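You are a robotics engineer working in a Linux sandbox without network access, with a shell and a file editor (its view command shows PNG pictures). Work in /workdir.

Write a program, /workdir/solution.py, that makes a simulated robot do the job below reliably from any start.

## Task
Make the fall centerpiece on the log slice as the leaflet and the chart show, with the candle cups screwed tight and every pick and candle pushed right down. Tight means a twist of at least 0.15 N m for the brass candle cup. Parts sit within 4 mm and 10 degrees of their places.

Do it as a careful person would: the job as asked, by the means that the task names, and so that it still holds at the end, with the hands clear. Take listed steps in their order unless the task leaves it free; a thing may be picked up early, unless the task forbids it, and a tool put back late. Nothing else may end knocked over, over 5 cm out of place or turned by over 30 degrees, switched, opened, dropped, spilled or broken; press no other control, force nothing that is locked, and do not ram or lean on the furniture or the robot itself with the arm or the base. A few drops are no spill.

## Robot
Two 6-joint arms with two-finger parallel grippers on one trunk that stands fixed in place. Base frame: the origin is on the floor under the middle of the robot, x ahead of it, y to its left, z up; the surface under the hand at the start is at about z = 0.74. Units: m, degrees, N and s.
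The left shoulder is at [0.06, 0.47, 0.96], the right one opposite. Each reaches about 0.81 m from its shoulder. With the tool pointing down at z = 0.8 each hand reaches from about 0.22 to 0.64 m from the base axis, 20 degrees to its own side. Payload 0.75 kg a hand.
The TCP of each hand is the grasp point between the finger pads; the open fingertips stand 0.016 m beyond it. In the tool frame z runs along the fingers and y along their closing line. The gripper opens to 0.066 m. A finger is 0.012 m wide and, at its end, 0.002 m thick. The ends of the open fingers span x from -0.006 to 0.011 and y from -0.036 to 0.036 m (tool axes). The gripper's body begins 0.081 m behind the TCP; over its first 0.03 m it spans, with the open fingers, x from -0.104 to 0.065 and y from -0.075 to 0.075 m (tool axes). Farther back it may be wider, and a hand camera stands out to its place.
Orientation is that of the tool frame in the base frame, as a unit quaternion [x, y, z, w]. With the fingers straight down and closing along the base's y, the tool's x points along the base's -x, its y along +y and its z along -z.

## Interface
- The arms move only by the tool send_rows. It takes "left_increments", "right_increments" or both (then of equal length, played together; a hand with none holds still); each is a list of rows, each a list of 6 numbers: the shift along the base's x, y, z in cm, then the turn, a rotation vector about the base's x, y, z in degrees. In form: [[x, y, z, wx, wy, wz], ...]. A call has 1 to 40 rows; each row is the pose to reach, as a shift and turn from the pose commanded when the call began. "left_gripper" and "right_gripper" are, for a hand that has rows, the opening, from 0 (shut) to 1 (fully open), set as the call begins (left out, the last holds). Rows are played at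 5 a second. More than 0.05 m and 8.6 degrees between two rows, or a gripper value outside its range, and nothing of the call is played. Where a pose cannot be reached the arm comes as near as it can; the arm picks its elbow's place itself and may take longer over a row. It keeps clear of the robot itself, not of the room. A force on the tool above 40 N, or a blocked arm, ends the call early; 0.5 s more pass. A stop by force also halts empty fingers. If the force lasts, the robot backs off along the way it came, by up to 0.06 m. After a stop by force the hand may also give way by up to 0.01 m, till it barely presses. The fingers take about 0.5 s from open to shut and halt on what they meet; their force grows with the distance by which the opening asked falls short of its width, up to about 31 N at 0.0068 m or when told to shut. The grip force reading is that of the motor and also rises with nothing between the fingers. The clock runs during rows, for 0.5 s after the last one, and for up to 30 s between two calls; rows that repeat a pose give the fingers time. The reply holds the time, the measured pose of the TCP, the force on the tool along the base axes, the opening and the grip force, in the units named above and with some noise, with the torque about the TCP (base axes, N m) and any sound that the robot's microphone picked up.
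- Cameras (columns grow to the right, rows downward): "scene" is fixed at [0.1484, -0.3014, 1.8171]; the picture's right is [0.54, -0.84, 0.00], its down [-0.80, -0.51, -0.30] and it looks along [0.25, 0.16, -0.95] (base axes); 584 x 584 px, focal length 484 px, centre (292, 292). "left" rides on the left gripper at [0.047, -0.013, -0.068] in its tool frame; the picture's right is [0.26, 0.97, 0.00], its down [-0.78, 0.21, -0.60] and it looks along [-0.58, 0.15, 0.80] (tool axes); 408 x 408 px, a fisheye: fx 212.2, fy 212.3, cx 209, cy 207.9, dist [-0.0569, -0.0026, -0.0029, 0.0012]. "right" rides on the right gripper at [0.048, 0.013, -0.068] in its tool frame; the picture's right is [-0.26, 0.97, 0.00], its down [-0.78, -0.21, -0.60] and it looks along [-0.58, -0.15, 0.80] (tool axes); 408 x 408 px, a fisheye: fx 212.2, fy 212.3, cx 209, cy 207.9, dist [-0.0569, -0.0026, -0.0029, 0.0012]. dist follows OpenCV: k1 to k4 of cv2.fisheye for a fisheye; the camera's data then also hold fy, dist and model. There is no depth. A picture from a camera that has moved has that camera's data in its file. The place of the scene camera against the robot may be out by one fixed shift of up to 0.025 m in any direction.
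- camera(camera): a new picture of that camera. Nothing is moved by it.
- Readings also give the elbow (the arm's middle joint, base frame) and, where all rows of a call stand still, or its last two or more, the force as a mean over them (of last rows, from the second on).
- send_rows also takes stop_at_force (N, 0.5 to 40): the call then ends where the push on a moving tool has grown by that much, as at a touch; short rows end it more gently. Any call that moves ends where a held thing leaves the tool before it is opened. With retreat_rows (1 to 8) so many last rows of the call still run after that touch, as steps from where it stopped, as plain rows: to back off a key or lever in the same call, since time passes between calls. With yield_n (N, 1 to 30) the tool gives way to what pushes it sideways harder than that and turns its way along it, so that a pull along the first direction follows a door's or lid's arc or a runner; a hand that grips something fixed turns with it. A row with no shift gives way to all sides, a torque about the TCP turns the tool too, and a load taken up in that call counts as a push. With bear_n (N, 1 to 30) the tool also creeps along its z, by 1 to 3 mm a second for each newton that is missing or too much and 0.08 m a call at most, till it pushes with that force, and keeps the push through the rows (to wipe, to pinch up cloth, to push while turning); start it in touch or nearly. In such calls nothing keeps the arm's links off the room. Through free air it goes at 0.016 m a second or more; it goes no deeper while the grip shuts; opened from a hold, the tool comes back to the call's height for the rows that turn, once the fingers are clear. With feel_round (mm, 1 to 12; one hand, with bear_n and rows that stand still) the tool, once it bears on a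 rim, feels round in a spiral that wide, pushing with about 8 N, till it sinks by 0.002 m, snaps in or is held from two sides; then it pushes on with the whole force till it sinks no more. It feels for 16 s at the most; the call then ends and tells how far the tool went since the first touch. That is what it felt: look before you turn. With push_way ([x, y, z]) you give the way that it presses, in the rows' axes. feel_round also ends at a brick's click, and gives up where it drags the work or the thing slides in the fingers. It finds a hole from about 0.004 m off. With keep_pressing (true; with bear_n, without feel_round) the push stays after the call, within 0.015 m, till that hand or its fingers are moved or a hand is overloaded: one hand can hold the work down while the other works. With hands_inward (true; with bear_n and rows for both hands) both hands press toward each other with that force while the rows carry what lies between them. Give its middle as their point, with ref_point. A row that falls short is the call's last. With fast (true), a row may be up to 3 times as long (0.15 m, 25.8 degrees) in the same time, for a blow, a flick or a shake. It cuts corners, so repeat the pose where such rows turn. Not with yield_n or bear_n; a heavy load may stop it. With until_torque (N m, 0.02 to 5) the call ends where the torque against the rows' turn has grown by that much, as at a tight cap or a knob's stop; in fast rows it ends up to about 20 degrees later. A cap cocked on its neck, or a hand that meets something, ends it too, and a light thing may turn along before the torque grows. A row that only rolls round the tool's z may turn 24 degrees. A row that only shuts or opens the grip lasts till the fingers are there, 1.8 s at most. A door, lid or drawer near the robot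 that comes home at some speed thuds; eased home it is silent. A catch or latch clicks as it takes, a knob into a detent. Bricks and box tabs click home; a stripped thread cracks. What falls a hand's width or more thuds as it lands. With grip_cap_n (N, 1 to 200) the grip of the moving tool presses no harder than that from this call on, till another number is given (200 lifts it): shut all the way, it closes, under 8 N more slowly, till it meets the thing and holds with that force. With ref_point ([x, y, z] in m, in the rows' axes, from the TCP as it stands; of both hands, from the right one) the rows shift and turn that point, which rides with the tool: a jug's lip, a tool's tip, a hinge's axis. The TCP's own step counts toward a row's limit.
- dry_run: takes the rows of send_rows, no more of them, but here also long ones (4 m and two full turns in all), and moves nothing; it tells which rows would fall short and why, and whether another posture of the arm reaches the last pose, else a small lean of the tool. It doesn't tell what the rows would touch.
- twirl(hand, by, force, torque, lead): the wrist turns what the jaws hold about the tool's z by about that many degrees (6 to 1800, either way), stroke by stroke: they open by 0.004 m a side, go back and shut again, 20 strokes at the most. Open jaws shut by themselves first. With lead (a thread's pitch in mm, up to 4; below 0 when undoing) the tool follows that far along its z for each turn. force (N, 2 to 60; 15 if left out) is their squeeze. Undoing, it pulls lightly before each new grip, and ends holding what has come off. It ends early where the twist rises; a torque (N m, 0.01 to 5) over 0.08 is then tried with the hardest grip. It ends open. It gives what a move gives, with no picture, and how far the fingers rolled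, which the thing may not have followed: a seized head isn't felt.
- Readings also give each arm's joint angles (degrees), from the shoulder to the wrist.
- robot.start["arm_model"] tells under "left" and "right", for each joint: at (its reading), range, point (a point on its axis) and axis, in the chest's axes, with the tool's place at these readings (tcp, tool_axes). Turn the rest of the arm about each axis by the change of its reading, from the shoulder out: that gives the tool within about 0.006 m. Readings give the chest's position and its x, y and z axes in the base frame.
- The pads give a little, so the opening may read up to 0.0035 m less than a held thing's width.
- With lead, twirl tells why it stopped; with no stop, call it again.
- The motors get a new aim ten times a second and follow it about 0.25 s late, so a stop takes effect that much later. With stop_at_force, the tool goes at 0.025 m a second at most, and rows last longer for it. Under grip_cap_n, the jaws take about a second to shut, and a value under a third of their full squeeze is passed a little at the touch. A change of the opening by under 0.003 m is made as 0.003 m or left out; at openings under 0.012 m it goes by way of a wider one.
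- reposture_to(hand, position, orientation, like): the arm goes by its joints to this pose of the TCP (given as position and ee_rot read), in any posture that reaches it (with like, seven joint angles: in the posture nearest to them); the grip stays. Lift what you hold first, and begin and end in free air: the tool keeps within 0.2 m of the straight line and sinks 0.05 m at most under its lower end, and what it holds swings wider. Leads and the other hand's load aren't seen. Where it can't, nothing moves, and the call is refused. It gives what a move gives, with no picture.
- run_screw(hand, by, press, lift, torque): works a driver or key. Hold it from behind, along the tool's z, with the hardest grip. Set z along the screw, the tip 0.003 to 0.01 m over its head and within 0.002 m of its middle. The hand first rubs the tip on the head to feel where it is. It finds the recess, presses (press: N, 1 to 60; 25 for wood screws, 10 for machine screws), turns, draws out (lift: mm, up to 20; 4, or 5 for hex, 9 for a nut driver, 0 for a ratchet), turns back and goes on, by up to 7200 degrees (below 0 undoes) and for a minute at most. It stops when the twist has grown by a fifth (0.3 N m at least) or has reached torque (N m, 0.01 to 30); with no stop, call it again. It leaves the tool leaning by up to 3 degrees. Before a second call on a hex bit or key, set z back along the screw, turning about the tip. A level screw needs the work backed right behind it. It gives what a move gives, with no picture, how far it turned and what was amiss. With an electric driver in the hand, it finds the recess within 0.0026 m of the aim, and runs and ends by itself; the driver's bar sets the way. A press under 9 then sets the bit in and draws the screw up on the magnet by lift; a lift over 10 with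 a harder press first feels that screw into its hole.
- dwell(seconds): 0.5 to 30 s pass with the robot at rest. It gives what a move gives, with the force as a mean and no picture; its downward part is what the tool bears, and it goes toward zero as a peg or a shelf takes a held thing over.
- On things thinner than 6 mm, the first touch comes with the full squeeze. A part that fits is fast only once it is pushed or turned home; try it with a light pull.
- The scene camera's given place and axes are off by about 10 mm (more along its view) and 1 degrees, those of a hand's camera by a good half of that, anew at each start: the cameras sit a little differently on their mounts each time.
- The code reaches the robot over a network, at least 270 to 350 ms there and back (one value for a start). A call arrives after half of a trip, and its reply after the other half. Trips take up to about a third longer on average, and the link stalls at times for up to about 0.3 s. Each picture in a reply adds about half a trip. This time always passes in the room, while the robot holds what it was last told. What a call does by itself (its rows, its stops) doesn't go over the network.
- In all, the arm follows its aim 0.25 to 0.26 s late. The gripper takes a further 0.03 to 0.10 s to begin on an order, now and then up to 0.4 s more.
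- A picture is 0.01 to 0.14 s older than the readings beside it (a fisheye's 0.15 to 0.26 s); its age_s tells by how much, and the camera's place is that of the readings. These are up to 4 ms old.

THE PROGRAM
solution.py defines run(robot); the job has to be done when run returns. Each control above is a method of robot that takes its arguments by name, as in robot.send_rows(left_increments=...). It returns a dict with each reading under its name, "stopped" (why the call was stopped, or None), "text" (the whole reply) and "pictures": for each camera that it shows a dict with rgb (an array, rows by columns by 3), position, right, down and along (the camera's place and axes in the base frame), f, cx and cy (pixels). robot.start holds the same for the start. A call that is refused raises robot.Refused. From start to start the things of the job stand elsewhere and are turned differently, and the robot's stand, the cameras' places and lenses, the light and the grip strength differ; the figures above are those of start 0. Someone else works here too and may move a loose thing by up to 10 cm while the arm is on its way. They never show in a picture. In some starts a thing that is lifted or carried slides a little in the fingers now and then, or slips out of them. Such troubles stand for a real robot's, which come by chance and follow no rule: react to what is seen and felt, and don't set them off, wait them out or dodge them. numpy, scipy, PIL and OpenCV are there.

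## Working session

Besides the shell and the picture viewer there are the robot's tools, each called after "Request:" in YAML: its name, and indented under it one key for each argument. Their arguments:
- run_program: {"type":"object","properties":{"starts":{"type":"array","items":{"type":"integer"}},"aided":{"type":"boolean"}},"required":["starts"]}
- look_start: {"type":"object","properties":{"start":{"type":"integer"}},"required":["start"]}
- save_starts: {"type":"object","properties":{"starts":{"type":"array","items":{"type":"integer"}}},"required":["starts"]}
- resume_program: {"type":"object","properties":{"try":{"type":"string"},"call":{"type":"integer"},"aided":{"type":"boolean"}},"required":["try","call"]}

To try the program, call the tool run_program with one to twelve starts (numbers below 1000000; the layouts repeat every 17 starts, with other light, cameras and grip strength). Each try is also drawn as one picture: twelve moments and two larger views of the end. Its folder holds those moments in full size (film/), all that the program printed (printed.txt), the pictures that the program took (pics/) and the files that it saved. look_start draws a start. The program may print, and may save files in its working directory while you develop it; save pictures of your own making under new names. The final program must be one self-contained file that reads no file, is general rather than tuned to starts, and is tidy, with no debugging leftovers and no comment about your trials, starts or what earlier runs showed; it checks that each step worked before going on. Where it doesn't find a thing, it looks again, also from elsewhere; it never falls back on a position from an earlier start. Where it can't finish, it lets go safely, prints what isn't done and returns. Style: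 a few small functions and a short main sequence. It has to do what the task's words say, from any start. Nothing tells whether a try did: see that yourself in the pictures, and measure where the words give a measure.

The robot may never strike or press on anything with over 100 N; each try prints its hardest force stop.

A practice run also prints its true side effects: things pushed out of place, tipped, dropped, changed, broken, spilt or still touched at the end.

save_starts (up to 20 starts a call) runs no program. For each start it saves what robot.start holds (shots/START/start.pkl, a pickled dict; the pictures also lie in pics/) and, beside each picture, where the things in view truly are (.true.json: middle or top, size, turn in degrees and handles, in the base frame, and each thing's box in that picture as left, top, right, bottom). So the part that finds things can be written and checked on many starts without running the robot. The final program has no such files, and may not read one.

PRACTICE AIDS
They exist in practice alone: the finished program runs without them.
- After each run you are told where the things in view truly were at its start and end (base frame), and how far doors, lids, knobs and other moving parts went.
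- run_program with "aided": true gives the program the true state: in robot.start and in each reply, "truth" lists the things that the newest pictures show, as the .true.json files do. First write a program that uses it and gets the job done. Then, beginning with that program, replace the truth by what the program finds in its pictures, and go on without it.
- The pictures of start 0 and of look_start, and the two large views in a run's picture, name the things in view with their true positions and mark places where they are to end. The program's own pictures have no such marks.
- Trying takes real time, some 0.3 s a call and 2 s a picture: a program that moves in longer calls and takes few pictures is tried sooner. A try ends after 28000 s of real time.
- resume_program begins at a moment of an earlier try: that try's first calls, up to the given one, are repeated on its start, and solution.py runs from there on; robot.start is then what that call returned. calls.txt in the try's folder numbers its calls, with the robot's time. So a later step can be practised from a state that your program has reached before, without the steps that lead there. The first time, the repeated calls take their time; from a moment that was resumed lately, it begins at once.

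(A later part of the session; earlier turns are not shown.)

View /tmp/m.png

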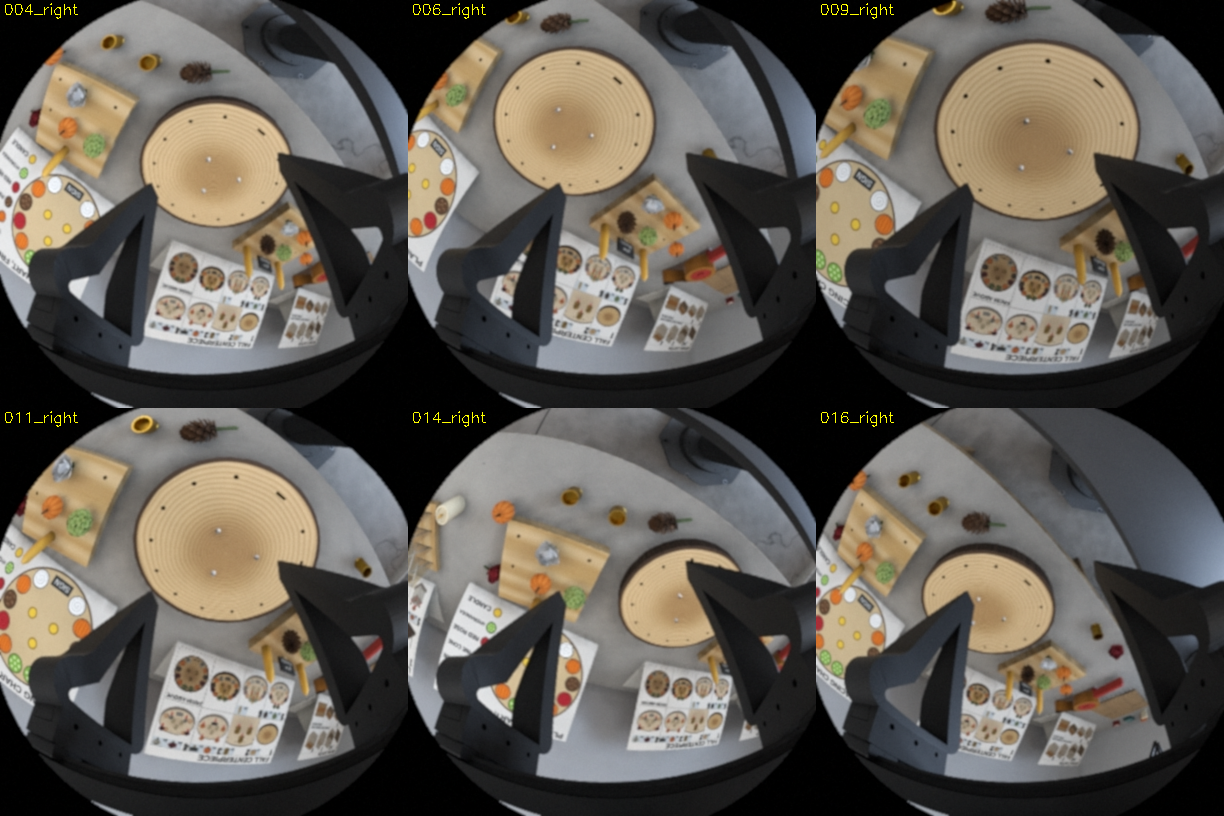

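```bash
cd /workdir; wc -l src/*.py; cat src/a_geometry.py src/b_arm.py
```

```text
  192 src/a_geometry.py
  178 src/b_arm.py
  178 src/c_log.py
   86 src/d_parts.py
  227 src/e_vision.py
   88 src/f_survey.py
  231 src/g_plan.py
  192 src/h_handle.py
   84 src/i_regrip.py
  176 src/j_insert.py
  113 src/k_main.py
 1745 total
"""Makes the fall centerpiece on the log slice."""
from functools import lru_cache
from itertools import takewhile

import cv2
import numpy as np
from scipy import ndimage
from scipy.optimize import least_squares
from scipy.spatial.distance import cdist
from scipy.spatial.transform import Rotation

TABLE_Z = 0.74
RACK_Z = 0.768
LOG_Z = 0.772
LOG_RADIUS = 0.15
UP = np.array([0.0, 0.0, 1.0])
STATION = np.array([0.33, 0.0, 1.04])  # where the hands meet


class Trouble(Exception):
    """A step did not work."""


# ---------------------------------------------------------------- geometry

def unit(v):
    v = np.asarray(v, float)
    return v / (np.linalg.norm(v, axis=-1, keepdims=True) + 1e-12)


def norm(v):
    return np.linalg.norm(v, axis=-1)


def angle(a, b):
    """Degrees between two directions."""
    return np.degrees(np.arccos(np.clip(np.sum(unit(a) * unit(b), -1), -1, 1)))


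def turn(vector):
    return cv2.Rodrigues(np.array(vector, float))[0]


def turn_vector(R):
    return cv2.Rodrigues(np.ascontiguousarray(R))[0].ravel()


def rot_y(a):
    c, s = np.cos(a), np.sin(a)
    return np.array([[c, 0, s], [0, 1, 0], [-s, 0, c]])


def rot_z(a):
    c, s = np.cos(a), np.sin(a)
    return np.array([[c, -s, 0], [s, c, 0], [0, 0, 1]])


def pose(p, R=np.eye(3)):
    T = np.eye(4)
    T[:3, :3], T[:3, 3] = R, p
    return T


def pose6(v):
    return pose(v[:3], turn(v[3:6]))


def inverse(T):
    return pose(-T[:3, :3].T @ T[:3, 3], T[:3, :3].T)


def apply(T, points):
    return np.asarray(points) @ T[:3, :3].T + T[:3, 3]


def shifted(T, by):
    return pose(T[:3, 3] + by, T[:3, :3])


def backed(T, by):
    return T @ pose([0, 0, -by])


def align(a, b):
    """The smallest turn that takes direction a to direction b."""
    return turn(unit(np.cross(a, b)) * np.radians(angle(a, b)))


def hand_turn(heading, lean=0.0):
    """Tool axes: fingers down, then leant by `lean` toward `heading`, the camera's way of looking."""
    return rot_z(np.radians(heading)) @ rot_y(np.radians(180 - lean))


def heading_of(v):
    return np.degrees(np.arctan2(v[1], v[0]))


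def level(heading):
    return np.array([np.cos(np.radians(heading)), np.sin(np.radians(heading)), 0.0])


def across(axis):
    """Two unit vectors square to the axis."""
    u = unit(np.cross(axis, UP if abs(axis[2]) < 0.9 else [1, 0, 0]))
    return u, np.cross(axis, u)


def ring(radius, degrees):
    """Points of the log's frame at these angles from the sign's slot."""
    a = np.radians(degrees)
    return -radius * np.c_[np.cos(a), np.sin(a), 0 * a]


HOLE_ANGLES = 32 + 26.9 * np.arange(6)
HOLES = ring(0.12, np.r_[0, HOLE_ANGLES, -HOLE_ANGLES])
STUDS = ring(0.042, [60, 180, -60])


# -------------------------------------------------------------- kinematics

SIDE = {"left": 1, "right": -1}
LINKS = np.array([[0, 0, 0], [0.05955, 0, 0.3], [0, 0, 0.2], [0, 0, 0.1], [0, 0, 0.1047], [0, 0, 0.0951]])
JOINT_TURNS = (rot_z, rot_y, rot_y, rot_z, rot_y, rot_z)
JOINT_LOW = np.radians([-170, -100, 30, -120, 14, -168])
JOINT_HIGH = np.radians([170, 67, 160, 120, 120, 168])
JOINT_PLAY = np.radians([0.25, 0.52, 0.32, 0.07, 0.1, 0.18])
STIFFNESS = np.array([73, 235, 280, 40, 87, 8.0])
MOUNTS = {"left": [0.0486, -0.0135, -0.0676, -0.5433, -0.4165, 1.264],
          "right": [0.0479, 0.0126, -0.0672, -0.4486, -0.5817, 1.7588]}


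def shoulder(hand):
    return np.array([0.06, 0.47 * SIDE[hand], 0.96])


def chain(hand, q):
    """The places of the joints, and the tool's pose."""
    R, points = np.eye(3), [shoulder(hand)]
    for joint, link, a in zip(JOINT_TURNS, LINKS, q):
        R = R @ joint(a)
        points.append(points[-1] + R @ link)
    return np.array(points), pose(points[-1], R)


def forward(hand, q):
    return chain(hand, q)[1]


def backward(hand, T):
    """Joint angles for a tool pose, elbow up; None beyond reach."""
    w = T[:3, 3] - 0.1998 * T[:3, 2] - shoulder(hand)
    upper, fore, bend = np.hypot(0.05955, 0.3), 0.3, np.arctan2(0.05955, 0.3)
    c = (w @ w - upper ** 2 - fore ** 2) / (2 * upper * fore)
    if abs(c) > 1:
        return None
    e = np.arccos(c)
    q1 = np.arctan2(w[1], w[0])
    q2 = np.arctan2(np.hypot(w[0], w[1]), w[2]) - np.arctan2(fore * np.sin(e), upper + fore * c) - bend
    M = (rot_z(q1) @ rot_y(q2 + e + bend)).T @ T[:3, :3]
    return np.array([q1, q2, e + bend, np.arctan2(M[1, 2], M[0, 2]),
                     np.arccos(np.clip(M[2, 2], -1, 1)), np.arctan2(M[2, 1], -M[2, 0])])


def reach(hand, T):
    """Joint angles for a pose that lies well within the joints' ranges, else None."""
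    q = backward(hand, T)
    return q if q is not None and (q > JOINT_LOW).all() and (q < JOINT_HIGH).all() else None


def joint_error(q, model):
    """True less read joint angles: fixed offsets, and a part that goes with the weight on each joint."""
    up = (rot_y(q[1] + q[2]) @ rot_z(q[3]) @ rot_y(q[4]))[2]
    fore = np.sin(q[1] + q[2])
    loads = [0, np.sin(q[1]), fore, fore * np.sin(q[3]) * np.sin(q[4]), up[0], 0]
    return model[:6] + model[12:18] * loads


def jacobian(hand, q, point):
    """How a point that rides on the tool, and the tool's turn, follow the joints (6 by 6)."""
    places, R, columns = chain(hand, q)[0], np.eye(3), []
    for joint, place, a in zip(JOINT_TURNS, places, q):
        axis = R[:, 1 if joint is rot_y else 2]
        columns.append(np.r_[np.cross(axis, point - place), axis])
        R = R @ joint(a)
    return np.array(columns).T


def sag(hand, q, push=0.0):
    """How far the joints have to be aimed beyond these angles to bear the arm's weight, less a downward push."""
    places, tool = chain(hand, q)
    upper = jacobian(hand, q, places[2])[2] * (np.arange(6) < 2)
    return (5.0 * upper + (6.6 - push) * jacobian(hand, q, apply(tool, [0, 0, -0.13]))[2]) / STIFFNESS
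# ------------------------------------------------------- arms and cameras

class View:
    """A picture from a hand's camera, and where the camera truly was."""

    def __init__(self, arm, picture):
        self.arm, self.q, self.rgb = arm, arm.q, picture["rgb"]
        self.hands = [(arm.other.tool, arm.other.width)]
        self.focal = np.array([picture["f"], picture["fy"]])
        self.centre = np.array([picture["cx"], picture["cy"]])
        self.dist = np.array(picture["dist"])
        u, _, v = np.linalg.svd(np.array([picture["right"], picture["down"], picture["along"]]).T)
        self.told = inverse(forward(arm.hand, arm.q)) @ pose(picture["position"], u @ v)
        self.tool, self.T = self.poses(arm.model)
        self.hands.append((self.tool, arm.width))

    def poses(self, model):
        """Where the tool and the camera were by this model of the arm's errors."""
        mount = pose6(MOUNTS[self.arm.hand])
        tool = forward(self.arm.hand, self.q + joint_error(self.q, model)) @ self.told @ inverse(mount)
        return tool, tool @ pose6(model[6:12]) @ mount

    def stretch(self, t):
        k, t2 = self.dist, t * t
        return 1 + t2 * (k[0] + t2 * (k[1] + t2 * (k[2] + t2 * k[3])))

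    def project(self, points, T=None):
        p = apply(inverse(self.T if T is None else T), points)
        r = np.hypot(p[..., 0], p[..., 1]) + 1e-12
        t = np.minimum(np.arctan2(r, p[..., 2]), 1.5)
        return p[..., :2] * (t * self.stretch(t) / r)[..., None] * self.focal + self.centre

    def rays(self, pixels):
        x = (np.asarray(pixels, float) - self.centre) / self.focal
        t = bent = norm(x) + 1e-12
        for _ in range(10):
            t = np.minimum(bent / self.stretch(t), 1.5)
        return np.concatenate([x * (np.sin(t) / bent)[..., None], np.cos(t)[..., None]], -1) @ self.T[:3, :3].T

    def on_level(self, pixels, z):
        d = self.rays(pixels)
        return self.T[:3, 3] + d * ((z - self.T[2, 3]) / np.minimum(d[..., 2], -1e-3))[..., None]


class Arm:
    """One arm, moved by its true pose: `model` holds the errors of its joints and of its camera's mount."""

    USUAL = np.r_[np.zeros(12), np.radians([0, 0.35, 0.1, 0.6, 0.65, 0])]
    SPREAD = np.r_[np.radians([2, 1.5, 1, 3, 3, 3]), [0.01] * 3, np.radians([0.5] * 3),
                   np.radians([0.001, 0.15, 0.2, 0.15, 0.15, 0.001])]

    def __init__(self, robot, hand):
        self.robot, self.hand = robot, hand
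        self.model = self.USUAL
        self.other = None
        self.white = table_grey(robot.start["pictures"][hand]["rgb"].reshape(-1, 3))
        self.read(robot.start)
        self.aim = self.at_rest

    def read(self, reply):
        self.reply = reply
        self.q = np.radians(np.delete(reply[self.hand + "_joint angles"], 2))
        self.q[[0, 3, 5]] *= -SIDE[self.hand]
        told = pose(reply[self.hand + "_position"], Rotation.from_quat(reply[self.hand + "_ee_rot"]).as_matrix())
        finer = backward(self.hand, told)
        if finer is not None and np.abs(finer - self.q).max() < 0.02:
            self.q = finer
        self.width = reply[self.hand + "_gripper_width"]
        self.force = np.array(reply[self.hand + "_force"])

    @property
    def joints(self):
        return self.q + joint_error(self.q, self.model)

    @property
    def tool(self):
        return forward(self.hand, self.joints)

    @property
    def at_rest(self):
        """The joints' aims that keep the arm where it is."""
        return self.q + sag(self.hand, self.q)

    @property
    def camera_mount(self):
        return pose6(self.model[6:12]) @ pose6(MOUNTS[self.hand])

    def play(self, aims, opening=None, **options):
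        """Aims the joints at these angles, one set a row. False if the arm was stopped or fell short."""
        if opening is not None:
            options[self.hand + "_gripper"] = float(np.clip(opening / 0.066, 0, 1))
        for first in range(0, len(aims), 40):
            start = forward(self.hand, self.aim)
            rows = [np.r_[100 * (T[:3, 3] - start[:3, 3]), np.degrees(turn_vector(T[:3, :3] @ start[:3, :3].T))].tolist()
                    for T in (forward(self.hand, q) for q in aims[first:first + 40])]
            try:
                reply = self.robot.send_rows(**{self.hand + "_increments": rows}, **options)
            except self.robot.Refused as refusal:
                raise Trouble("a move was refused (%s)" % refusal)
            self.read(reply)
            self.other.read(reply)
            self.aim = aims[first:first + 40][-1]
            if "out of reach" in reply["text"]: note("OUT OF REACH", extra(reply))
            if reply["stopped"]:  # a stop takes back the aims of both arms
                self.other.aim = self.other.at_rest
            if reply["stopped"] or "out of reach" in reply["text"]:
                self.aim = self.at_rest
                return False
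        return True

    def look(self):
        return View(self, self.robot.camera(camera=self.hand)["pictures"][self.hand])

    def follow(self, path, rest=1, push=0.0, **options):
        """Takes the joints from the first of these true angles through the rest, each aimed ahead by its
        friction, with a downward push of so many newtons. False if the arm was stopped."""
        path = np.array([q - joint_error(q, self.model) for q in path])
        slack, aims = np.clip(self.aim - self.at_rest, -JOINT_PLAY - 0.008, JOINT_PLAY + 0.008), [self.aim]
        for q, step, left in zip(path[1:], np.diff(path, axis=0), path[-1] - path):
            way = np.sign(np.where(np.abs(step) > 0.002, step, left * (np.abs(left) > 0.6 * JOINT_PLAY)))
            slack = np.where((way != 0) & (slack * way < JOINT_PLAY), JOINT_PLAY * way, slack)
            aim = q + sag(self.hand, q, push) + slack
            change = inverse(forward(self.hand, aims[-1])) @ forward(self.hand, aim)
            count = int(max(norm(change[:3, 3]) / 0.035, norm(turn_vector(change[:3, :3])) / 0.125)) + 1
            aims += list(np.linspace(aims[-1], aim, count + 1)[1:])
        return self.play(aims[1:] + aims[-1:] * rest, **options)

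    def swing(self, q, **options):
        """Moves by the joints, in free air."""
        start = self.joints
        poses = [forward(self.hand, start + s * (q - start)) for s in np.linspace(0, 1, 11)]
        need = max(max(norm(b[:3, 3] - a[:3, 3]) / 0.024, norm(turn_vector(b[:3, :3] @ a[:3, :3].T)) / 0.085)
                   for a, b in zip(poses, poses[1:]))
        self.aim = np.clip(self.aim, self.at_rest - JOINT_PLAY - 0.012, self.at_rest + JOINT_PLAY + 0.012)
        return self.follow([start + s * (q - start) for s in eased(int(10 * need) + 2)], **options)

    def line(self, T, step=0.012, **options):
        """Moves the tool along a straight line, as far as it reaches. False if it didn't get to the end."""
        start = self.tool
        shift, twist = T[:3, 3] - start[:3, 3], turn_vector(T[:3, :3] @ start[:3, :3].T)
        count = int(max(norm(shift) / step, norm(twist) / 0.08)) + 1
        path = [backward(self.hand, pose(start[:3, 3] + s * shift, turn(s * twist) @ start[:3, :3])) for s in eased(count)]
        reached = [self.joints] + list(takewhile(lambda q: q is not None, path[1:]))
        return self.follow(reached, **options) and len(reached) == len(path)

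    def nudge(self, change, rest=2):
        """Changes the joints' aims by a little."""
        return self.play([self.aim + change / 2] + [self.aim + change] * rest)

    def steer(self, point, goal, down=0.0, push=0.0):
        """Joint change that brings a point of the tool over the goal, chiefly by the wrist, which has little
        friction, takes it `down` by so much and adds so many newtons of push."""
        place = apply(self.tool, point)
        J = jacobian(self.hand, self.joints, place)
        freedom = np.array([0.15, 0.02, 0.02, 1, 1, 0.01])
        aside = freedom * (J[:2].T @ np.linalg.solve(J[:2] * freedom @ J[:2].T, 0.6 * (goal - place)[:2]))
        sink = J.T @ np.linalg.solve(J @ J.T + np.diag([1e-6] * 3 + [1e-2] * 3), [0, 0, -down, 0, 0, 0])
        return aside + sink - J[2] * push / STIFFNESS

    def lower(self, point, goal, force=5.0):
        """Lets a point of the tool straight down to the goal; stops where it meets something. Gives its height."""
        for _ in range(40):
            height = apply(self.tool, point)[2]
            off = norm((apply(self.tool, point) - goal)[:2])
            if self.force[2] > force or height < goal[2] + 0.0005:
                break
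            self.nudge(self.steer(point, goal, min(height - goal[2] + 0.0005, 0.0008 if off > 0.0012 else 0.0025)))
        return apply(self.tool, point)[2]

    def grip(self, opening, force=200):
        """Opens or shuts the fingers; gives the opening that they come to."""
        self.play([self.aim] * 3, opening=opening, grip_cap_n=force)
        return self.width


def eased(count):
    s = np.linspace(0, 1, count + 1)
    return 0.5 * s + 0.25 * (1 - np.cos(np.pi * s))
```

```bash
cd /workdir; cat src/c_log.py src/d_parts.py
```

```text
# ---------------------------------------------- the log, and calibration on it

def dark_spots(view):
    """Middles of the small dark spots that have bare wood all round them."""
    rgb = view.rgb * np.float32(view.arm.white.mean() / view.arm.white)
    grey = rgb @ np.float32([0.5, 0.4, 0.1])
    ground = cv2.morphologyEx(cv2.GaussianBlur(grey, (0, 0), 0.7), cv2.MORPH_CLOSE, disc(11))
    count, labels, stats, _ = cv2.connectedComponentsWithStats(((grey < 0.7 * ground) & (ground > 45)).astype(np.uint8))
    spots = []
    for i in range(1, count):
        x, y, w, h, area = stats[i]
        if area < 3 or max(w, h) > 44 or min(x, y) < 4 or max(x + w, y + h) > len(grey) - 4:
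            continue
        box = np.s_[y - 4:y + h + 4, x - 4:x + w + 4]
        spot = (labels[box] == i).astype(np.uint8)
        near, wider, widest = (cv2.dilate(spot, np.ones((n, n), np.uint8)) > 0 for n in (3, 5, 7))
        rim, rim_grey = rgb[box][widest & ~wider], grey[box][widest & ~wider]
        red, green, blue = rim.T
        wood = (red > 1.15 * blue) & (red > 0.97 * green) & (green > 0.66 * red) & (rim_grey > 0.7 * np.median(rim_grey))
        weight = np.clip(0.85 - grey[box] / (np.median(rim_grey) + 1), 0, 0.6) * near
        if wood.mean() > 0.95 and weight.max() > 0.2:
            rows, columns = np.mgrid[box]
            spots.append([np.average(columns, weights=weight), np.average(rows, weights=weight)])
    return np.array(spots).reshape(-1, 2)


def disc(radius):
    return cv2.getStructuringElement(cv2.MORPH_ELLIPSE, (2 * radius + 1, 2 * radius + 1))


def match_holes(view, spots, log, gates=(12, 6, 2), stiffness=(10, 3)):
    """Pairs spots with the log's holes, from a rough pose: the pose, the holes' numbers, their pixels."""
    x, weights = np.zeros(6), np.repeat(stiffness, 3)
    for gate in gates:
        gaps = norm(view.project(apply(log @ pose6(x), HOLES))[:, None] - spots[None])
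        holes = np.flatnonzero(gaps.min(1, initial=1e3) < gate)
        if len(holes) < 3:
            return log, holes[:0], spots[:0]
        seen = spots[gaps[holes].argmin(1)]
        x = least_squares(lambda x: np.r_[(view.project(apply(log @ pose6(x), HOLES[holes])) - seen).ravel(),
                                          x * weights], x, loss="soft_l1", f_scale=0.5).x
    good = norm(view.project(apply(log @ pose6(x), HOLES[holes])) - seen) < 0.8
    return log @ pose6(x), holes[good], seen[good]


def search_log(view, roughly=None):
    """Finds the ring of holes anywhere in a picture; `roughly`, a pose of the log, narrows its turn."""
    spots = dark_spots(view)
    places = view.on_level(spots, LOG_Z)
    guesses = []
    for a in places:
        for b in places:
            half = norm(b - a) / 2
            if 0.04 < half < 0.118:
                centre = (a + b) / 2 + np.cross(UP, unit(b - a)) * np.sqrt(0.12 ** 2 - half ** 2)
                guesses.append((np.maximum(0, 1 - np.abs(norm(places - centre) - 0.12) / 0.015).sum(), centre, a))
    best = (None, [], [])
    for _, centre, spot in sorted(guesses, key=lambda g: -g[0])[:3]:
        for hole in HOLES:
            R = rot_z(np.radians(heading_of(spot - centre) - heading_of(hole)))
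            if roughly is None or angle(R[:, 0], roughly[:3, 0]) < 14:
                best = max(best, match_holes(view, spots, pose(centre, R), (16, 8, 3, 2)), key=lambda m: len(m[1]))
    return best


def camera_pose(arm, target, heading, lean, roll, distance, sight=(-0.33, 0, 0.94)):
    """The tool's pose from which its camera sees the target along `sight`, a direction in the tool's axes."""
    R = turn(level(heading) * np.radians(roll)) @ hand_turn(heading, lean)
    return pose(target - R @ (unit(sight) * distance + arm.camera_mount[:3, 3]), R)


def within_reach(arm, T, lowest):
    """Joint angles for this pose, lifted and drawn toward the shoulder as far as need be."""
    T = shifted(T, UP * max(0, lowest - T[2, 3]))
    for _ in range(40):
        q = reach(arm.hand, T)
        if q is not None:
            return q
        T = shifted(T, 0.01 * unit(shoulder(arm.hand) - T[:3, 3]) * [1, 1, 0])
    return None


def park(arm):
    """Draws the arm back to its own side."""
    home = backward(arm.hand, pose([0.30, 0.47 * SIDE[arm.hand], 1.05], hand_turn(0)))
    risen = within_reach(arm, arm.tool, 0.97)
    if arm.tool[2, 3] < 0.96 and risen is not None:
        arm.line(forward(arm.hand, risen), step=0.02)
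    if np.abs(home - arm.joints).max() > 0.05:
        arm.swing(home)


def at_station(arm, roll, point=np.zeros(3)):
    """The pose in which a hand points at the other, its last joint at `roll`, with a point of it at the station."""
    R = hand_turn(-90 * SIDE[arm.hand], 55)
    if roll is not None:
        R = R @ rot_z(np.radians(roll) - backward(arm.hand, pose(STATION, R))[5])
    return pose(STATION - R @ point, R)


def flat(log):
    return pose(np.r_[log[:2, 3], LOG_Z], rot_z(np.radians(heading_of(log[:3, 0]))))


def find_log(arm):
    """Looks about for the log's ring of holes, then squarely at it; gives the log's rough pose."""
    for x, y in ((0.42, -0.08), (0.42, 0.05), (0.42, -0.22), (0.30, -0.08), (0.54, -0.08)):
        target = np.array([x, y, LOG_Z])
        for distance in (0.36, 0.28, 0.32):
            outward = heading_of(target - shoulder(arm.hand))
            arm.swing(within_reach(arm, camera_pose(arm, target, outward, 10, 0, distance), 0.95), rest=3)
            log, holes, _ = search_log(arm.look())
            if len(holes) >= 11 and 0 in holes:
                return flat(log)
            if len(holes) < 5:
                break
            target = flat(log)[:3, 3]
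    raise Trouble("the log slice is not to be seen")


CALIBRATION_POSES = (
    (0, 0, 0, 0.26), (0, 30, 0, 0.30), (40, 25, 15, 0.24), (80, 0, 25, 0.22), (115, -20, 0, 0.25),
    (70, -25, -15, 0.30), (30, -20, 0, 0.22), (0, 5, -30, 0.24), (0, 35, 0, 0.22), (0, 5, 30, 0.24),
    (-30, -20, 0, 0.32), (-70, -25, 15, 0.22), (-115, -20, 0, 0.28), (-80, 0, -25, 0.24), (-40, 25, -15, 0.22),
    (0, 15, 0, 0.36))


def sight_log(arm, log):
    """Looks at the log in many postures; gives (view, holes, pixels) for each."""
    sightings = []
    outward = heading_of(log[:3, 3] - shoulder(arm.hand))
    poses = [camera_pose(arm, log[:3, 3], outward + heading, *rest) for heading, *rest in CALIBRATION_POSES]
    for T in poses + [at_station(arm, roll) for roll in (165, 115, 65, -65, -115, -165)]:
        q = within_reach(arm, T, 0.93)
        if q is not None:
            arm.swing(q, rest=3)
            view = arm.look()
            _, holes, pixels = search_log(view, log)
            if len(holes) >= 6:
                sightings.append((view, holes, pixels))
    return sightings


def fit_arms(arms, sightings, log):
    """Fits both arms' errors and the log's place to the sightings; gives the log's pose and each one's misfit."""
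    def unpack(x):
        models = {arm: Arm.USUAL + Arm.SPREAD * m for arm, m in zip(arms, x[3:].reshape(2, -1))}
        return models, log @ pose([0.05 * x[0], 0.05 * x[1], 0], rot_z(0.2 * x[2]))

    def misfits(x):
        models, place = unpack(x)
        return [(view.project(apply(place, HOLES[holes]), view.poses(models[view.arm])[1]) - pixels).ravel()
                for view, holes, pixels in sightings]

    x = np.r_[0, 0, 0, np.concatenate([(arm.model - Arm.USUAL) / Arm.SPREAD for arm in arms])]
    for loss in ("soft_l1", "cauchy"):
        x = least_squares(lambda x: np.concatenate(misfits(x) + [0.7 * x]), x, loss=loss, max_nfev=40).x
    models, place = unpack(x)
    for arm in arms:
        arm.model = models[arm]
    return place, np.array([np.std(m) for m in misfits(x)])


def calibrate(arms):
    """Learns each arm's errors from its pictures of the log's holes; gives the log's pose."""
    for _ in range(3):
        sightings, log = [], None
        for arm in arms:
            arm.model = Arm.USUAL
            park(arm.other)
            log = find_log(arm) if log is None else log
            sightings.append(sight_log(arm, log))
        if min(map(len, sightings)) >= 8:
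            log, misfits = fit_arms(arms, sum(sightings, []), log)
            note("calibration", misfits.round(2), log[:3, 3], heading_of(log[:3, 0]), [arm.model for arm in arms])
            if np.percentile(misfits, 85) < 0.8:
                return log
    raise Trouble("the arms could not be calibrated")
# ------------------------------------------------------------------- parts
# A part's frame lies about where it is gripped; its z points to the end that goes into the hole.

def solid(*rings):
    """Points on a solid of revolution, from (z, radius) in mm."""
    a = np.radians(np.arange(0, 360, 22.5))
    return np.vstack([np.c_[r * np.cos(a), r * np.sin(a), z + 0 * a] for z, r in rings]) / 1000


def block(x, y, z):
    """The corners of a box, from its spans in mm."""
    return np.stack(np.meshgrid(x, y, z), -1).reshape(-1, 3) / 1000


class Kind:
    """A sort of part: its head's colour and shape, how far its tip lies, its foot's colour and shape."""

    def __init__(self, name, count, colour, head, tip, squeeze, foot=None, foot_colour="green"):
        self.name, self.count, self.colour, self.head, self.squeeze = name, count, colour, head, squeeze
        self.tip = np.array([0, 0, tip / 1000])
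        self.radius = norm(head[:, :2]).max()
        self.is_pick = foot is None
        self.foot = solid((tip - 22, 2), (tip, 2)) if foot is None else foot
        self.foot_colour = foot_colour
        self.body = np.vstack([self.head, self.foot])
        self.grip_above = {"sign": 0.014}.get(name, 0.003 * self.is_pick)
        self.push = {"candle": 16, "candle cup": 4}.get(name, 9)


ROSE_HEAD = solid((-13, 12), (-4, 23), (4, 22), (11, 8))
PUMPKIN = Kind("pumpkin", 4, "orange", solid((-15, 11), (-9, 19), (0, 21), (9, 19), (15, 11)), 40, 25)
RED_ROSE = Kind("red rose", 2, "red", ROSE_HEAD, 42, 14)
WHITE_ROSE = Kind("white rose", 2, "white", ROSE_HEAD, 42, 14)
HYDRANGEA = Kind("hydrangea", 2, "green", solid((-20, 7), (-12, 18), (0, 22), (12, 18), (19, 7)), 47, 14)
CONE = Kind("pine cone", 2, "brown", solid((-27, 5), (-12, 17), (5, 21), (18, 11)), 49, 25)
SIGN = Kind("sign", 1, "slate", block((-29, 29), (-3, 3), (-17.5, 17.5)), 43.5, 30,
            block((-8, 8), (-1.3, 1.3), (17.5, 43.5)), "wood")
CUP = Kind("candle cup", 3, "gold", solid((-10, 14.5), (23, 13.5)), 23, 30, solid((13, 13.5), (23, 13.5)), "brass")
CANDLE = Kind("candle", 3, "gold", solid((-40, 1), (-15, 9.5), (50, 9.5)), 79, 25, solid((20, 9.7), (79, 9.7)), "brass")
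CANDLE_END = solid((50, 12), (79, 12))  # hidden where it stands in a hole
KINDS = (CUP, SIGN, PUMPKIN, RED_ROSE, WHITE_ROSE, HYDRANGEA, CONE, CANDLE)  # in the leaflet's order


class Part:
    """A part at its pose T; or in an arm's hand, at the pose `hold` in the tool's frame."""

    def __init__(self, kind, T, likeness):
        self.kind, self.T, self.likeness = kind, T, likeness
        self.seat = self.arm = self.hold = None

    @property
    def centre(self):
        return self.T[:3, 3]

    @property
    def axis(self):
        return self.T[:3, 2]

    @property
    def tilt(self):
        return angle(self.axis, -UP)

    @property
    def fallen_cup(self):
        return self.kind is CUP and self.tilt > 50


def distance_to(shape, T, points):
    """How far points lie outside a solid, taken as a drum (or a slab) with rounded edges."""
    p = np.abs(apply(inverse(T), points) - [0, 0, (shape[:, 2].max() + shape[:, 2].min()) / 2])
    (length, radius), height = shape[:, :2].max(0), np.ptp(shape[:, 2]) / 2
    edge = 0.7 * min(radius, height) * (len(shape) > 32)
    a = np.hypot(np.maximum(p[..., 0] - length + radius, 0), p[..., 1]) - radius + edge
    b = p[..., 2] - height + edge
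    return np.hypot(np.maximum(a, 0), np.maximum(b, 0)) + np.minimum(np.maximum(a, b), 0) - edge


def pointed(T, axis):
    """The pose, turned so that its z lies along the axis."""
    return pose(T[:3, 3], align(T[:3, 2], axis + 1e-6) @ T[:3, :3])


def directions(count):
    """Unit vectors spread evenly over the sphere."""
    z, a = np.linspace(-1, 1, count), 2.39996 * np.arange(count)
    return np.c_[np.sqrt(1 - z * z) * np.cos(a), np.sqrt(1 - z * z) * np.sin(a), z]
```

```bash
cd /workdir; cat src/e_vision.py src/f_survey.py
```

```text
# ------------------------------------------------------------------ seeing

ANY = (-9, 9)
COLOURS = {  # share of red, share of green, brightness against the table's, roughness
    "orange": ((0.48, 1), (0.283, 0.343), (0.35, 9), ANY),
    "red": ((0.40, 1), (0, 0.277), ANY, ANY),
    "green": ((0, 0.385), (0.362, 1), ANY, ANY),
    "brown": ((0.385, 0.495), (0.287, 0.347), (-9, 0.48), ANY),
    "gold": ((0.42, 1), (0.354, 1), ANY, ANY),
    "wood": ((0.365, 0.46), (0.32, 0.37), (0.5, 9), ANY),
    "slate": ((0, 0.36), (0, 0.357), (-9, 0.52), ANY),
    "brass": ((0.425, 1), (0.335, 1), ANY, ANY),
    "white": ((0, 0.355), (0, 0.357), (0.55, 9), (0.016, 9)),
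}
COLOUR_BLUR = np.float32([0.02, 0.015, 0.13, 0.016])
FINGER = ((14, 10, 4), (0, 12, 12), (-20, 20, 22), (-40, 28, 30), (-75, 30, 32))  # z, half width, thickness in mm


def blur(image, sigma):
    return cv2.GaussianBlur(image, (0, 0), sigma)


def table_grey(pixels):
    """What the table's grey looks like among these pixels: the commonest of the faint tints."""
    c = pixels[(pixels.mean(1) > 70) & (pixels.max(1) < 250)] + 1.0
    tint = np.log(c[:, ::2] / c[:, 1:2])
    counts, edges, _ = np.histogram2d(*tint.T, 34, [[-0.17, 0.17]] * 2)
    commonest = edges[list(np.unravel_index(blur(counts, 2).argmax(), counts.shape))] + 0.005
    return np.median(c[norm(tint - commonest) < 0.13], 0)


def clear_pixels(view):
    """1 where neither the lens's edge nor a finger of either hand is in the way."""
    size = len(view.rgb)
    clear = cv2.circle(np.zeros((size, size), np.uint8), (size // 2, size // 2), int(0.49 * size), 1, -1)
    clear[int(0.87 * size):] = 0
    for tool, width in view.hands:
        for side in (-1, 1):
            inner = 500 * width - 1.5
            cuts = [block(np.linspace(-x, x, 5), side * (inner + np.linspace(0, t, 3)), z) for z, x, t in FINGER]
            for a, b in zip(cuts, cuts[1:]):
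                points = apply(tool, np.vstack([a, b]))
                if angle(points.mean(0) - view.T[:3, 3], view.T[:3, 2]) < 75:
                    cv2.fillConvexPoly(clear, cv2.convexHull(view.project(points).astype(np.int32)), 0)
    return clear.astype(np.float32)


@lru_cache(maxsize=34)
def tones(view):
    """For each pixel: the four measures of COLOURS, and whether it is clear."""
    c = (blur(view.rgb.astype(np.float32), 0.7) + 2) / np.float32(view.arm.white)
    total = c.sum(2)
    red, green, light = c[..., 0] / total, c[..., 1] / total, np.log(total)
    grey = cv2.erode(np.float32((red < 0.355) & (green < 0.357) & (total > 1.4)), disc(2))
    smooth = blur(light * grey, 2) / (blur(grey, 2) + 1e-3)
    rough = blur(np.abs(light - smooth) * grey, 2.5) / (blur(grey, 2.5) + 0.1)
    return np.dstack([red, green, total / 3, rough]), clear_pixels(view)


def share(values, colour):
    """How far these tones are of the colour, from 0 to 1."""
    low, high = np.float32(COLOURS[colour]).T
    return np.clip(np.minimum(values - low, high - values) / COLOUR_BLUR + 0.5, 0, 1).prod(-1)


def sample(image, view, points):
    pixels = view.project(points).astype(np.float32)
    return cv2.remap(image, pixels.reshape(len(pixels), -1, 2), None, cv2.INTER_LINEAR).reshape(
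        pixels.shape[:-1] + image.shape[2:])


class Patch:
    """What a view shows round a point, on a plane square to the line of sight; all in the frame `frame`."""

    def __init__(self, view, point, half, frame=np.eye(4), count=44):
        self.eye = apply(inverse(frame), view.T[:3, 3])
        self.distance = norm(point - self.eye)
        self.axes = np.array([*across(unit(point - self.eye)), unit(point - self.eye)])
        self.half, self.count, self.step = half, count, 2 * half / (count - 1)
        self.grid = np.stack(np.meshgrid(*[np.linspace(-half, half, count)] * 2), -1).reshape(-1, 2)
        points = apply(frame, point + self.grid @ self.axes[:2])
        self.tones, self.clear = (sample(image, view, points) for image in tones(view))

    def coloured(self, colour):
        """Each sample's share of a colour; the sign's letters and a cup's hollow are filled in."""
        values = share(self.tones, colour)
        if colour in ("slate", "gold"):
            square = values.reshape(self.count, -1)
            values = cv2.morphologyEx(square, cv2.MORPH_CLOSE, disc(round(0.008 / self.step))).ravel()
        return values

    def leave_out(self, background, colours):
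        """Leaves out the samples that are as in the background and of these colours there."""
        unchanged = norm((self.tones - background.tones)[:, :3] / COLOUR_BLUR[:3]) < 1.5
        for colour in colours:
            self.clear[unchanged & (share(background.tones, colour) > 0.2)] = 0

    def flat(self, points):
        p = (points - self.eye) @ self.axes.T
        return p[..., :2] * self.distance / p[..., 2:]

    def outside(self, points):
        """How far each sample lies outside the outline of a convex solid."""
        flat = self.flat(points)
        hull = flat[cv2.convexHull(np.float32(flat), returnPoints=False)[:, 0]]
        normals = unit((np.roll(hull, -1, 0) - hull)[:, ::-1] * [1, -1])
        return (self.grid @ normals.T - np.sum(hull * normals, 1)).max(1)

    def at(self, values, points):
        """Samples' values where these points show."""
        where = (self.flat(points) + self.half) / self.step
        return ndimage.map_coordinates(values.reshape(self.count, -1), np.moveaxis(where[..., ::-1], -1, 0), order=1)


def fit_solids(patches, pieces, T, turns=(0, 0, 0), edges=(0.004, 0.0012), shift=0.01, slack=0):
    """Moves a part till its outlines match the patches. Pieces are (colour, solid, solid whose outline doesn't
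    count); `turns` and `shift` tell how far its pose may be out, `slack` how far all pictures may be out sideways.
    Gives the pose and the likeness, from 0 to 1."""
    seen = np.concatenate([patch.coloured(colour) for colour, _, _ in pieces for patch in patches])
    clear = np.concatenate([patch.clear for patch in patches] * len(pieces)) > 0.5
    scale = np.r_[np.ones(3) * shift, np.radians(turns), slack]
    free = np.eye(7)[scale > 0] * scale

    def outside(x, which=1):
        x = x @ free
        return np.concatenate([np.ones(len(patch.grid)) if piece[which] is None else
                               patch.outside(apply(T @ pose6(x), piece[which]) + x[6] * patch.axes[0])
                               for piece in pieces for patch in patches])

    x = np.zeros(len(free))
    for edge in edges:
        used = clear & (outside(x) < 0.004 + 2 * edge) & (outside(x, 2) > 0.002)
        x = least_squares(lambda x: np.r_[(np.clip(0.5 - outside(x) / (2 * edge), 0, 1) - seen)[used], x],
                          x, max_nfev=8, xtol=1e-2, ftol=1e-3, x_scale=1.0).x
    inner, outer = used & (outside(x) < -0.0005), used & (outside(x) > 0.0015)
    if slack: note("   slack %.1f mm" % (1000 * (x @ free)[6]))
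    return T @ pose6(x @ free), seen[inner].sum() / (inner.sum() + 5) - seen[outer].sum() / (outer.sum() + 5)


def stem_direction(patches, kind, centre, ways):
    """Of these directions, the one along which a pick's stem shows best, and how well, from 0 to 1."""
    points = centre + ways[:, None] * (kind.tip[2] - np.array([0.016, 0.011, 0.006]))[:, None]
    found, tried = 0, 1
    for patch in patches:
        free = patch.clear * (norm(patch.grid - patch.flat(centre)) > (kind.radius + 0.002 if kind is HYDRANGEA else 0))
        free *= 1 - share(patch.tones, kind.colour) * (kind is not HYDRANGEA and kind is not WHITE_ROSE)
        found = found + patch.at(share(patch.tones, "green") * free, points).sum(1)
        tried = tried + patch.at(free, points).sum(1)
    score = found / (tried + 0.5 * len(patches))
    return unit(np.maximum(score - 0.7 * score.max(), 0) @ ways + 1e-9 * ways[0]), score.max()


def good_views(views, point, count):
    """The views that show a point best: near, and from different sides."""
    def worth(view):
        pixel = view.project(point)
        shown = norm(pixel - view.centre) < 185 and tones(view)[1][int(pixel[1]), int(pixel[0])]
        return shown * (1.5 - 0.01 * max(0, angle(point - view.T[:3, 3], -UP) - 40)) / norm(point - view.T[:3, 3])
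    return [view for view in sorted(views, key=worth, reverse=True)[:count] if worth(view) > 0]


def locate_pick(kind, views, point):
    head = [(kind.colour, kind.head, None)]
    patches = [Patch(view, point, 0.05, count=36) for view in views]
    T, likeness = fit_solids(patches, head, pose(point, hand_turn(90)), edges=(0.006, 0.002))
    if likeness < 0.4:
        return Part(kind, T, likeness)
    patches = [Patch(view, T[:3, 3], 0.048, count=56) for view in views]
    way, shown = stem_direction(patches, kind, T[:3, 3], directions(1500))
    if shown < 0.25:
        return Part(kind, T, likeness - 0.3 * (T[2, 3] < TABLE_Z + 0.02))
    both = head + [("green", kind.foot, kind.head)]
    T, _ = fit_solids(patches, both, pointed(T, way), (30, 30, 0), (0.003, 0.0015))
    return Part(kind, T, fit_solids(patches, head, T, edges=(0.002,))[1])


def lettering(patches, T, side):
    """How much chalk shows on one face of the sign."""
    face = apply(T, block(np.linspace(-14, 14, 9), 3 * side, np.linspace(-6, 12, 7)))
    facing = [patch for patch in patches if side * unit(patch.eye - T[:3, 3]) @ T[:3, 1] > 0.25]
    return np.mean([1 - patch.at(share(patch.tones, "slate"), face) for patch in facing]) if facing else 0


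def locate_sign(kind, views, point):
    patches = [Patch(view, point, 0.05) for view in views]
    T, likeness = fit_solids(patches, [(kind.colour, kind.head, None)], pose(point, hand_turn(90)), (0, 0, 40))
    front, back = (lettering(patches, T, side) for side in (1, -1))
    return Part(kind, T @ pose([0, 0, 0], rot_z(np.pi * (back > front + 0.1))), likeness - 0.3 * (max(front, back) < 0.15))


def fit_standing(kind, patches, point, floors, hidden=None):
    """Fits a part that stands upright on one of these floors; gives its pose and the likeness."""
    head = [(kind.colour, kind.head, hidden)]
    T, _ = fit_solids(patches, head, pose(point, hand_turn(90)))
    rise = min((z + kind.tip[2] - T[2, 3] for z in floors), key=abs)
    return fit_solids(patches, head, shifted(T, rise * UP), shift=(0.01, 0.01, 0))


def locate_candle(kind, views, point):
    patches = [Patch(view, point, 0.085) for view in views]
    return Part(kind, *fit_standing(kind, patches, point, (RACK_Z - 0.02, RACK_Z, LOG_Z + 0.0125), CANDLE_END))


def thread_shown(views, T, z):
    """How clearly the end of a cup at z mm shows the dark spot of its thread; a middling value if no view faces it."""
    middle, face = (apply(T, solid((z, radius))) for radius in (1.2, 7.5))
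    darkest = [[sample(tones(view)[0], view, points)[:, 2].min() for points in (middle, face)]
               for view in views if np.sign(z) * unit(view.T[:3, 3] - T[:3, 3]) @ T[:3, 2] > 0.25]
    return np.median([1 - spot / brass for spot, brass in darkest] or (0.1 if abs(T[2, 2]) > 0.7 else -0.13))


def locate_cup(kind, views, point):
    patches, middle = [Patch(view, point, 0.05) for view in views[:6]], kind.head.mean(0)
    standing = fit_standing(kind, patches, point, (TABLE_Z, LOG_Z + 0.002))
    centre = apply(standing[0], middle) - 0.002 * UP
    lying = [fit_solids(patches, [(kind.colour, kind.head, None)], pose(centre, hand_turn(heading, 90)) @ pose(-middle),
                        (25, 0, 0), shift=(0, 0.01, 0.01)) for heading in (0, 60, 120)]
    T, likeness = max([standing] + lying, key=lambda fit: fit[1])
    flipped = thread_shown(views, T, -10) > thread_shown(views, T, 23)
    return Part(kind, T @ pose(2 * middle, rot_y(np.pi)) if flipped else T, likeness)


def locate(kind, views, point):
    """Fits a part of this kind near the point. None if fewer than two views show it."""
    views = good_views(views, point, 16 if kind is CUP else 6)
    fit = {SIGN: locate_sign, CANDLE: locate_candle, CUP: locate_cup}.get(kind, locate_pick)
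    return fit(kind, views, point) if len(views) > 1 else None
# ------------------------------------------------------------------ survey

def sweep(arm, log):
    """Pictures of the table on this arm's side of the log, from a grid of places above it."""
    views, side = [], SIDE[arm.hand]
    for row, y in enumerate((0.10, 0.23, 0.36, 0.49)):
        for x in (-0.18, -0.07, 0.04, 0.15)[::(-1) ** row]:
            target = np.r_[log[:2, 3] + [x, y * side], TABLE_Z]
            outward = target - shoulder(arm.hand)
            lean = np.clip(90 * (norm(outward[:2]) - 0.38), -12, 25)
            q = within_reach(arm, camera_pose(arm, target, heading_of(outward), lean, 0, 0.33, (-0.15, 0, 1)), 1.0)
            if q is not None:
                arm.swing(q, rest=3, opening=0.066)
                views.append(arm.look())
    arm.white = table_grey(np.vstack([view.rgb[clear_pixels(view) > 0][::23] for view in views]))
    return views


def pile_up(views, layers, corner, shape, step):
    """Sums, at a lattice of points, the images that `layers` makes of each view."""
    axes = [c + s * np.arange(n) for c, n, s in zip(corner, shape, step)]
    total = np.zeros(shape + layers(views[0]).shape[2:], np.float32)
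    for view in views:
        i, j = (np.flatnonzero(np.abs(axes[k] - view.T[k, 3]) < 0.33) for k in (0, 1))
        if len(i) and len(j):
            points = np.stack(np.meshgrid(axes[0][i], axes[1][j], axes[2], indexing="ij"), -1)
            total[i[0]:i[-1] + 1, j[0]:j[-1] + 1] += sample(layers(view), view, points)
    return total


def spot_parts(views, log, kind):
    """The parts of a kind that these views show, the likeliest first."""
    def layers(view):
        values, clear = tones(view)
        return np.dstack([share(values, kind.colour) * clear, clear])

    corner, step = np.r_[0.14, log[1, 3] - 0.68, 0.746], np.array([0.005, 0.005, 0.012])
    total = pile_up(views, layers, corner, (int((log[0, 3] + 0.1) / 0.005), 272, 10), step)
    coloured, size = total[..., 0] / (total[..., 1] + 0.7), 1.8 if kind.is_pick else 1.0
    blob = ndimage.gaussian_filter(coloured, (size, size, 0.5)) - ndimage.gaussian_filter(coloured, (5, 5, 0.5))
    peaks = np.argwhere((blob == ndimage.maximum_filter(blob, (7, 7, 19))) & (blob > 0.2))
    peaks = sorted(peaks, key=lambda p: -blob[tuple(p)])[:kind.count + 5]
    found = [part for part in (locate(kind, views, corner + step * p) for p in peaks) if part]
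    for part in found:
        x, _, z = part.centre
        on_the_chart = x > log[0, 3] + 0.17 + 0.58 * (z - TABLE_Z)
        too_high = z > LOG_Z + 0.01 + kind.tip[2] * np.cos(np.radians(min(part.tilt, 50)))
        too_low = min(z, apply(part.T, kind.tip)[2] + 0.022) < TABLE_Z
        part.likeness -= 0.45 * (on_the_chart or too_high or too_low or x < 0.17)
    parts = []
    for part in sorted(found, key=lambda part: -part.likeness):
        if part.likeness > 0.5 and all(norm(part.centre - p.centre) > 0.025 for p in parts):
            parts.append(part)
    return parts


def relief(views, log):
    """Heights of whatever stands on the table, from where the views' patterns agree:
    (corner, step, heights, the racks' cells)."""
    def layers(view):
        light = np.log(view.rgb.mean(2, dtype=np.float32) + 10)
        clear = cv2.erode(tones(view)[1], disc(4))
        pattern = np.tanh((blur(light, 1.8) - blur(light, 4.5)) / 0.03) * clear
        return np.dstack([pattern, pattern ** 2, clear])

    corner, step = np.r_[0.14, log[1, 3] - 0.75, TABLE_Z], 0.005
    total, squares, count = np.moveaxis(pile_up(views, layers, corner, (120, 300, 22), [step] * 3), -1, 0)
    pairs = np.maximum(count - 1, 0)
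    agreement = (ndimage.gaussian_filter(total ** 2 - squares, 1.3)
                 / (ndimage.gaussian_filter((squares + 0.15 * count) * pairs, 1.3) + 3))
    heights = ndimage.median_filter(agreement.argmax(2) * (agreement.max(2) > 0.3), 3)
    return corner, step, TABLE_Z + step * heights, racks(views, log, corner, step, heights.shape)


def racks(views, log, corner, step, shape):
    """Which cells of the table are covered by a wooden rack."""
    def layers(view):
        values, clear = tones(view)
        return np.dstack([share(values, "wood") * clear, clear])

    wood, count = np.moveaxis(pile_up(views, layers, np.r_[corner[:2], RACK_Z], shape + (1,), [step] * 3)[:, :, 0], -1, 0)
    wooden = np.uint8(wood > 0.7 * (count + 0.3))
    cv2.circle(wooden, np.rint((log[1::-1, 3] - corner[1::-1]) / step).astype(int), round(1.06 * LOG_RADIUS / step), 0, -1)
    covered = np.zeros_like(wooden)
    for outline in cv2.findContours(wooden, cv2.RETR_EXTERNAL, cv2.CHAIN_APPROX_SIMPLE)[0]:
        if cv2.contourArea(outline) * step ** 2 > 0.012:
            cv2.fillConvexPoly(covered, np.rint(cv2.boxPoints(cv2.minAreaRect(outline))).astype(np.int32), 1)
    return covered > 0
```

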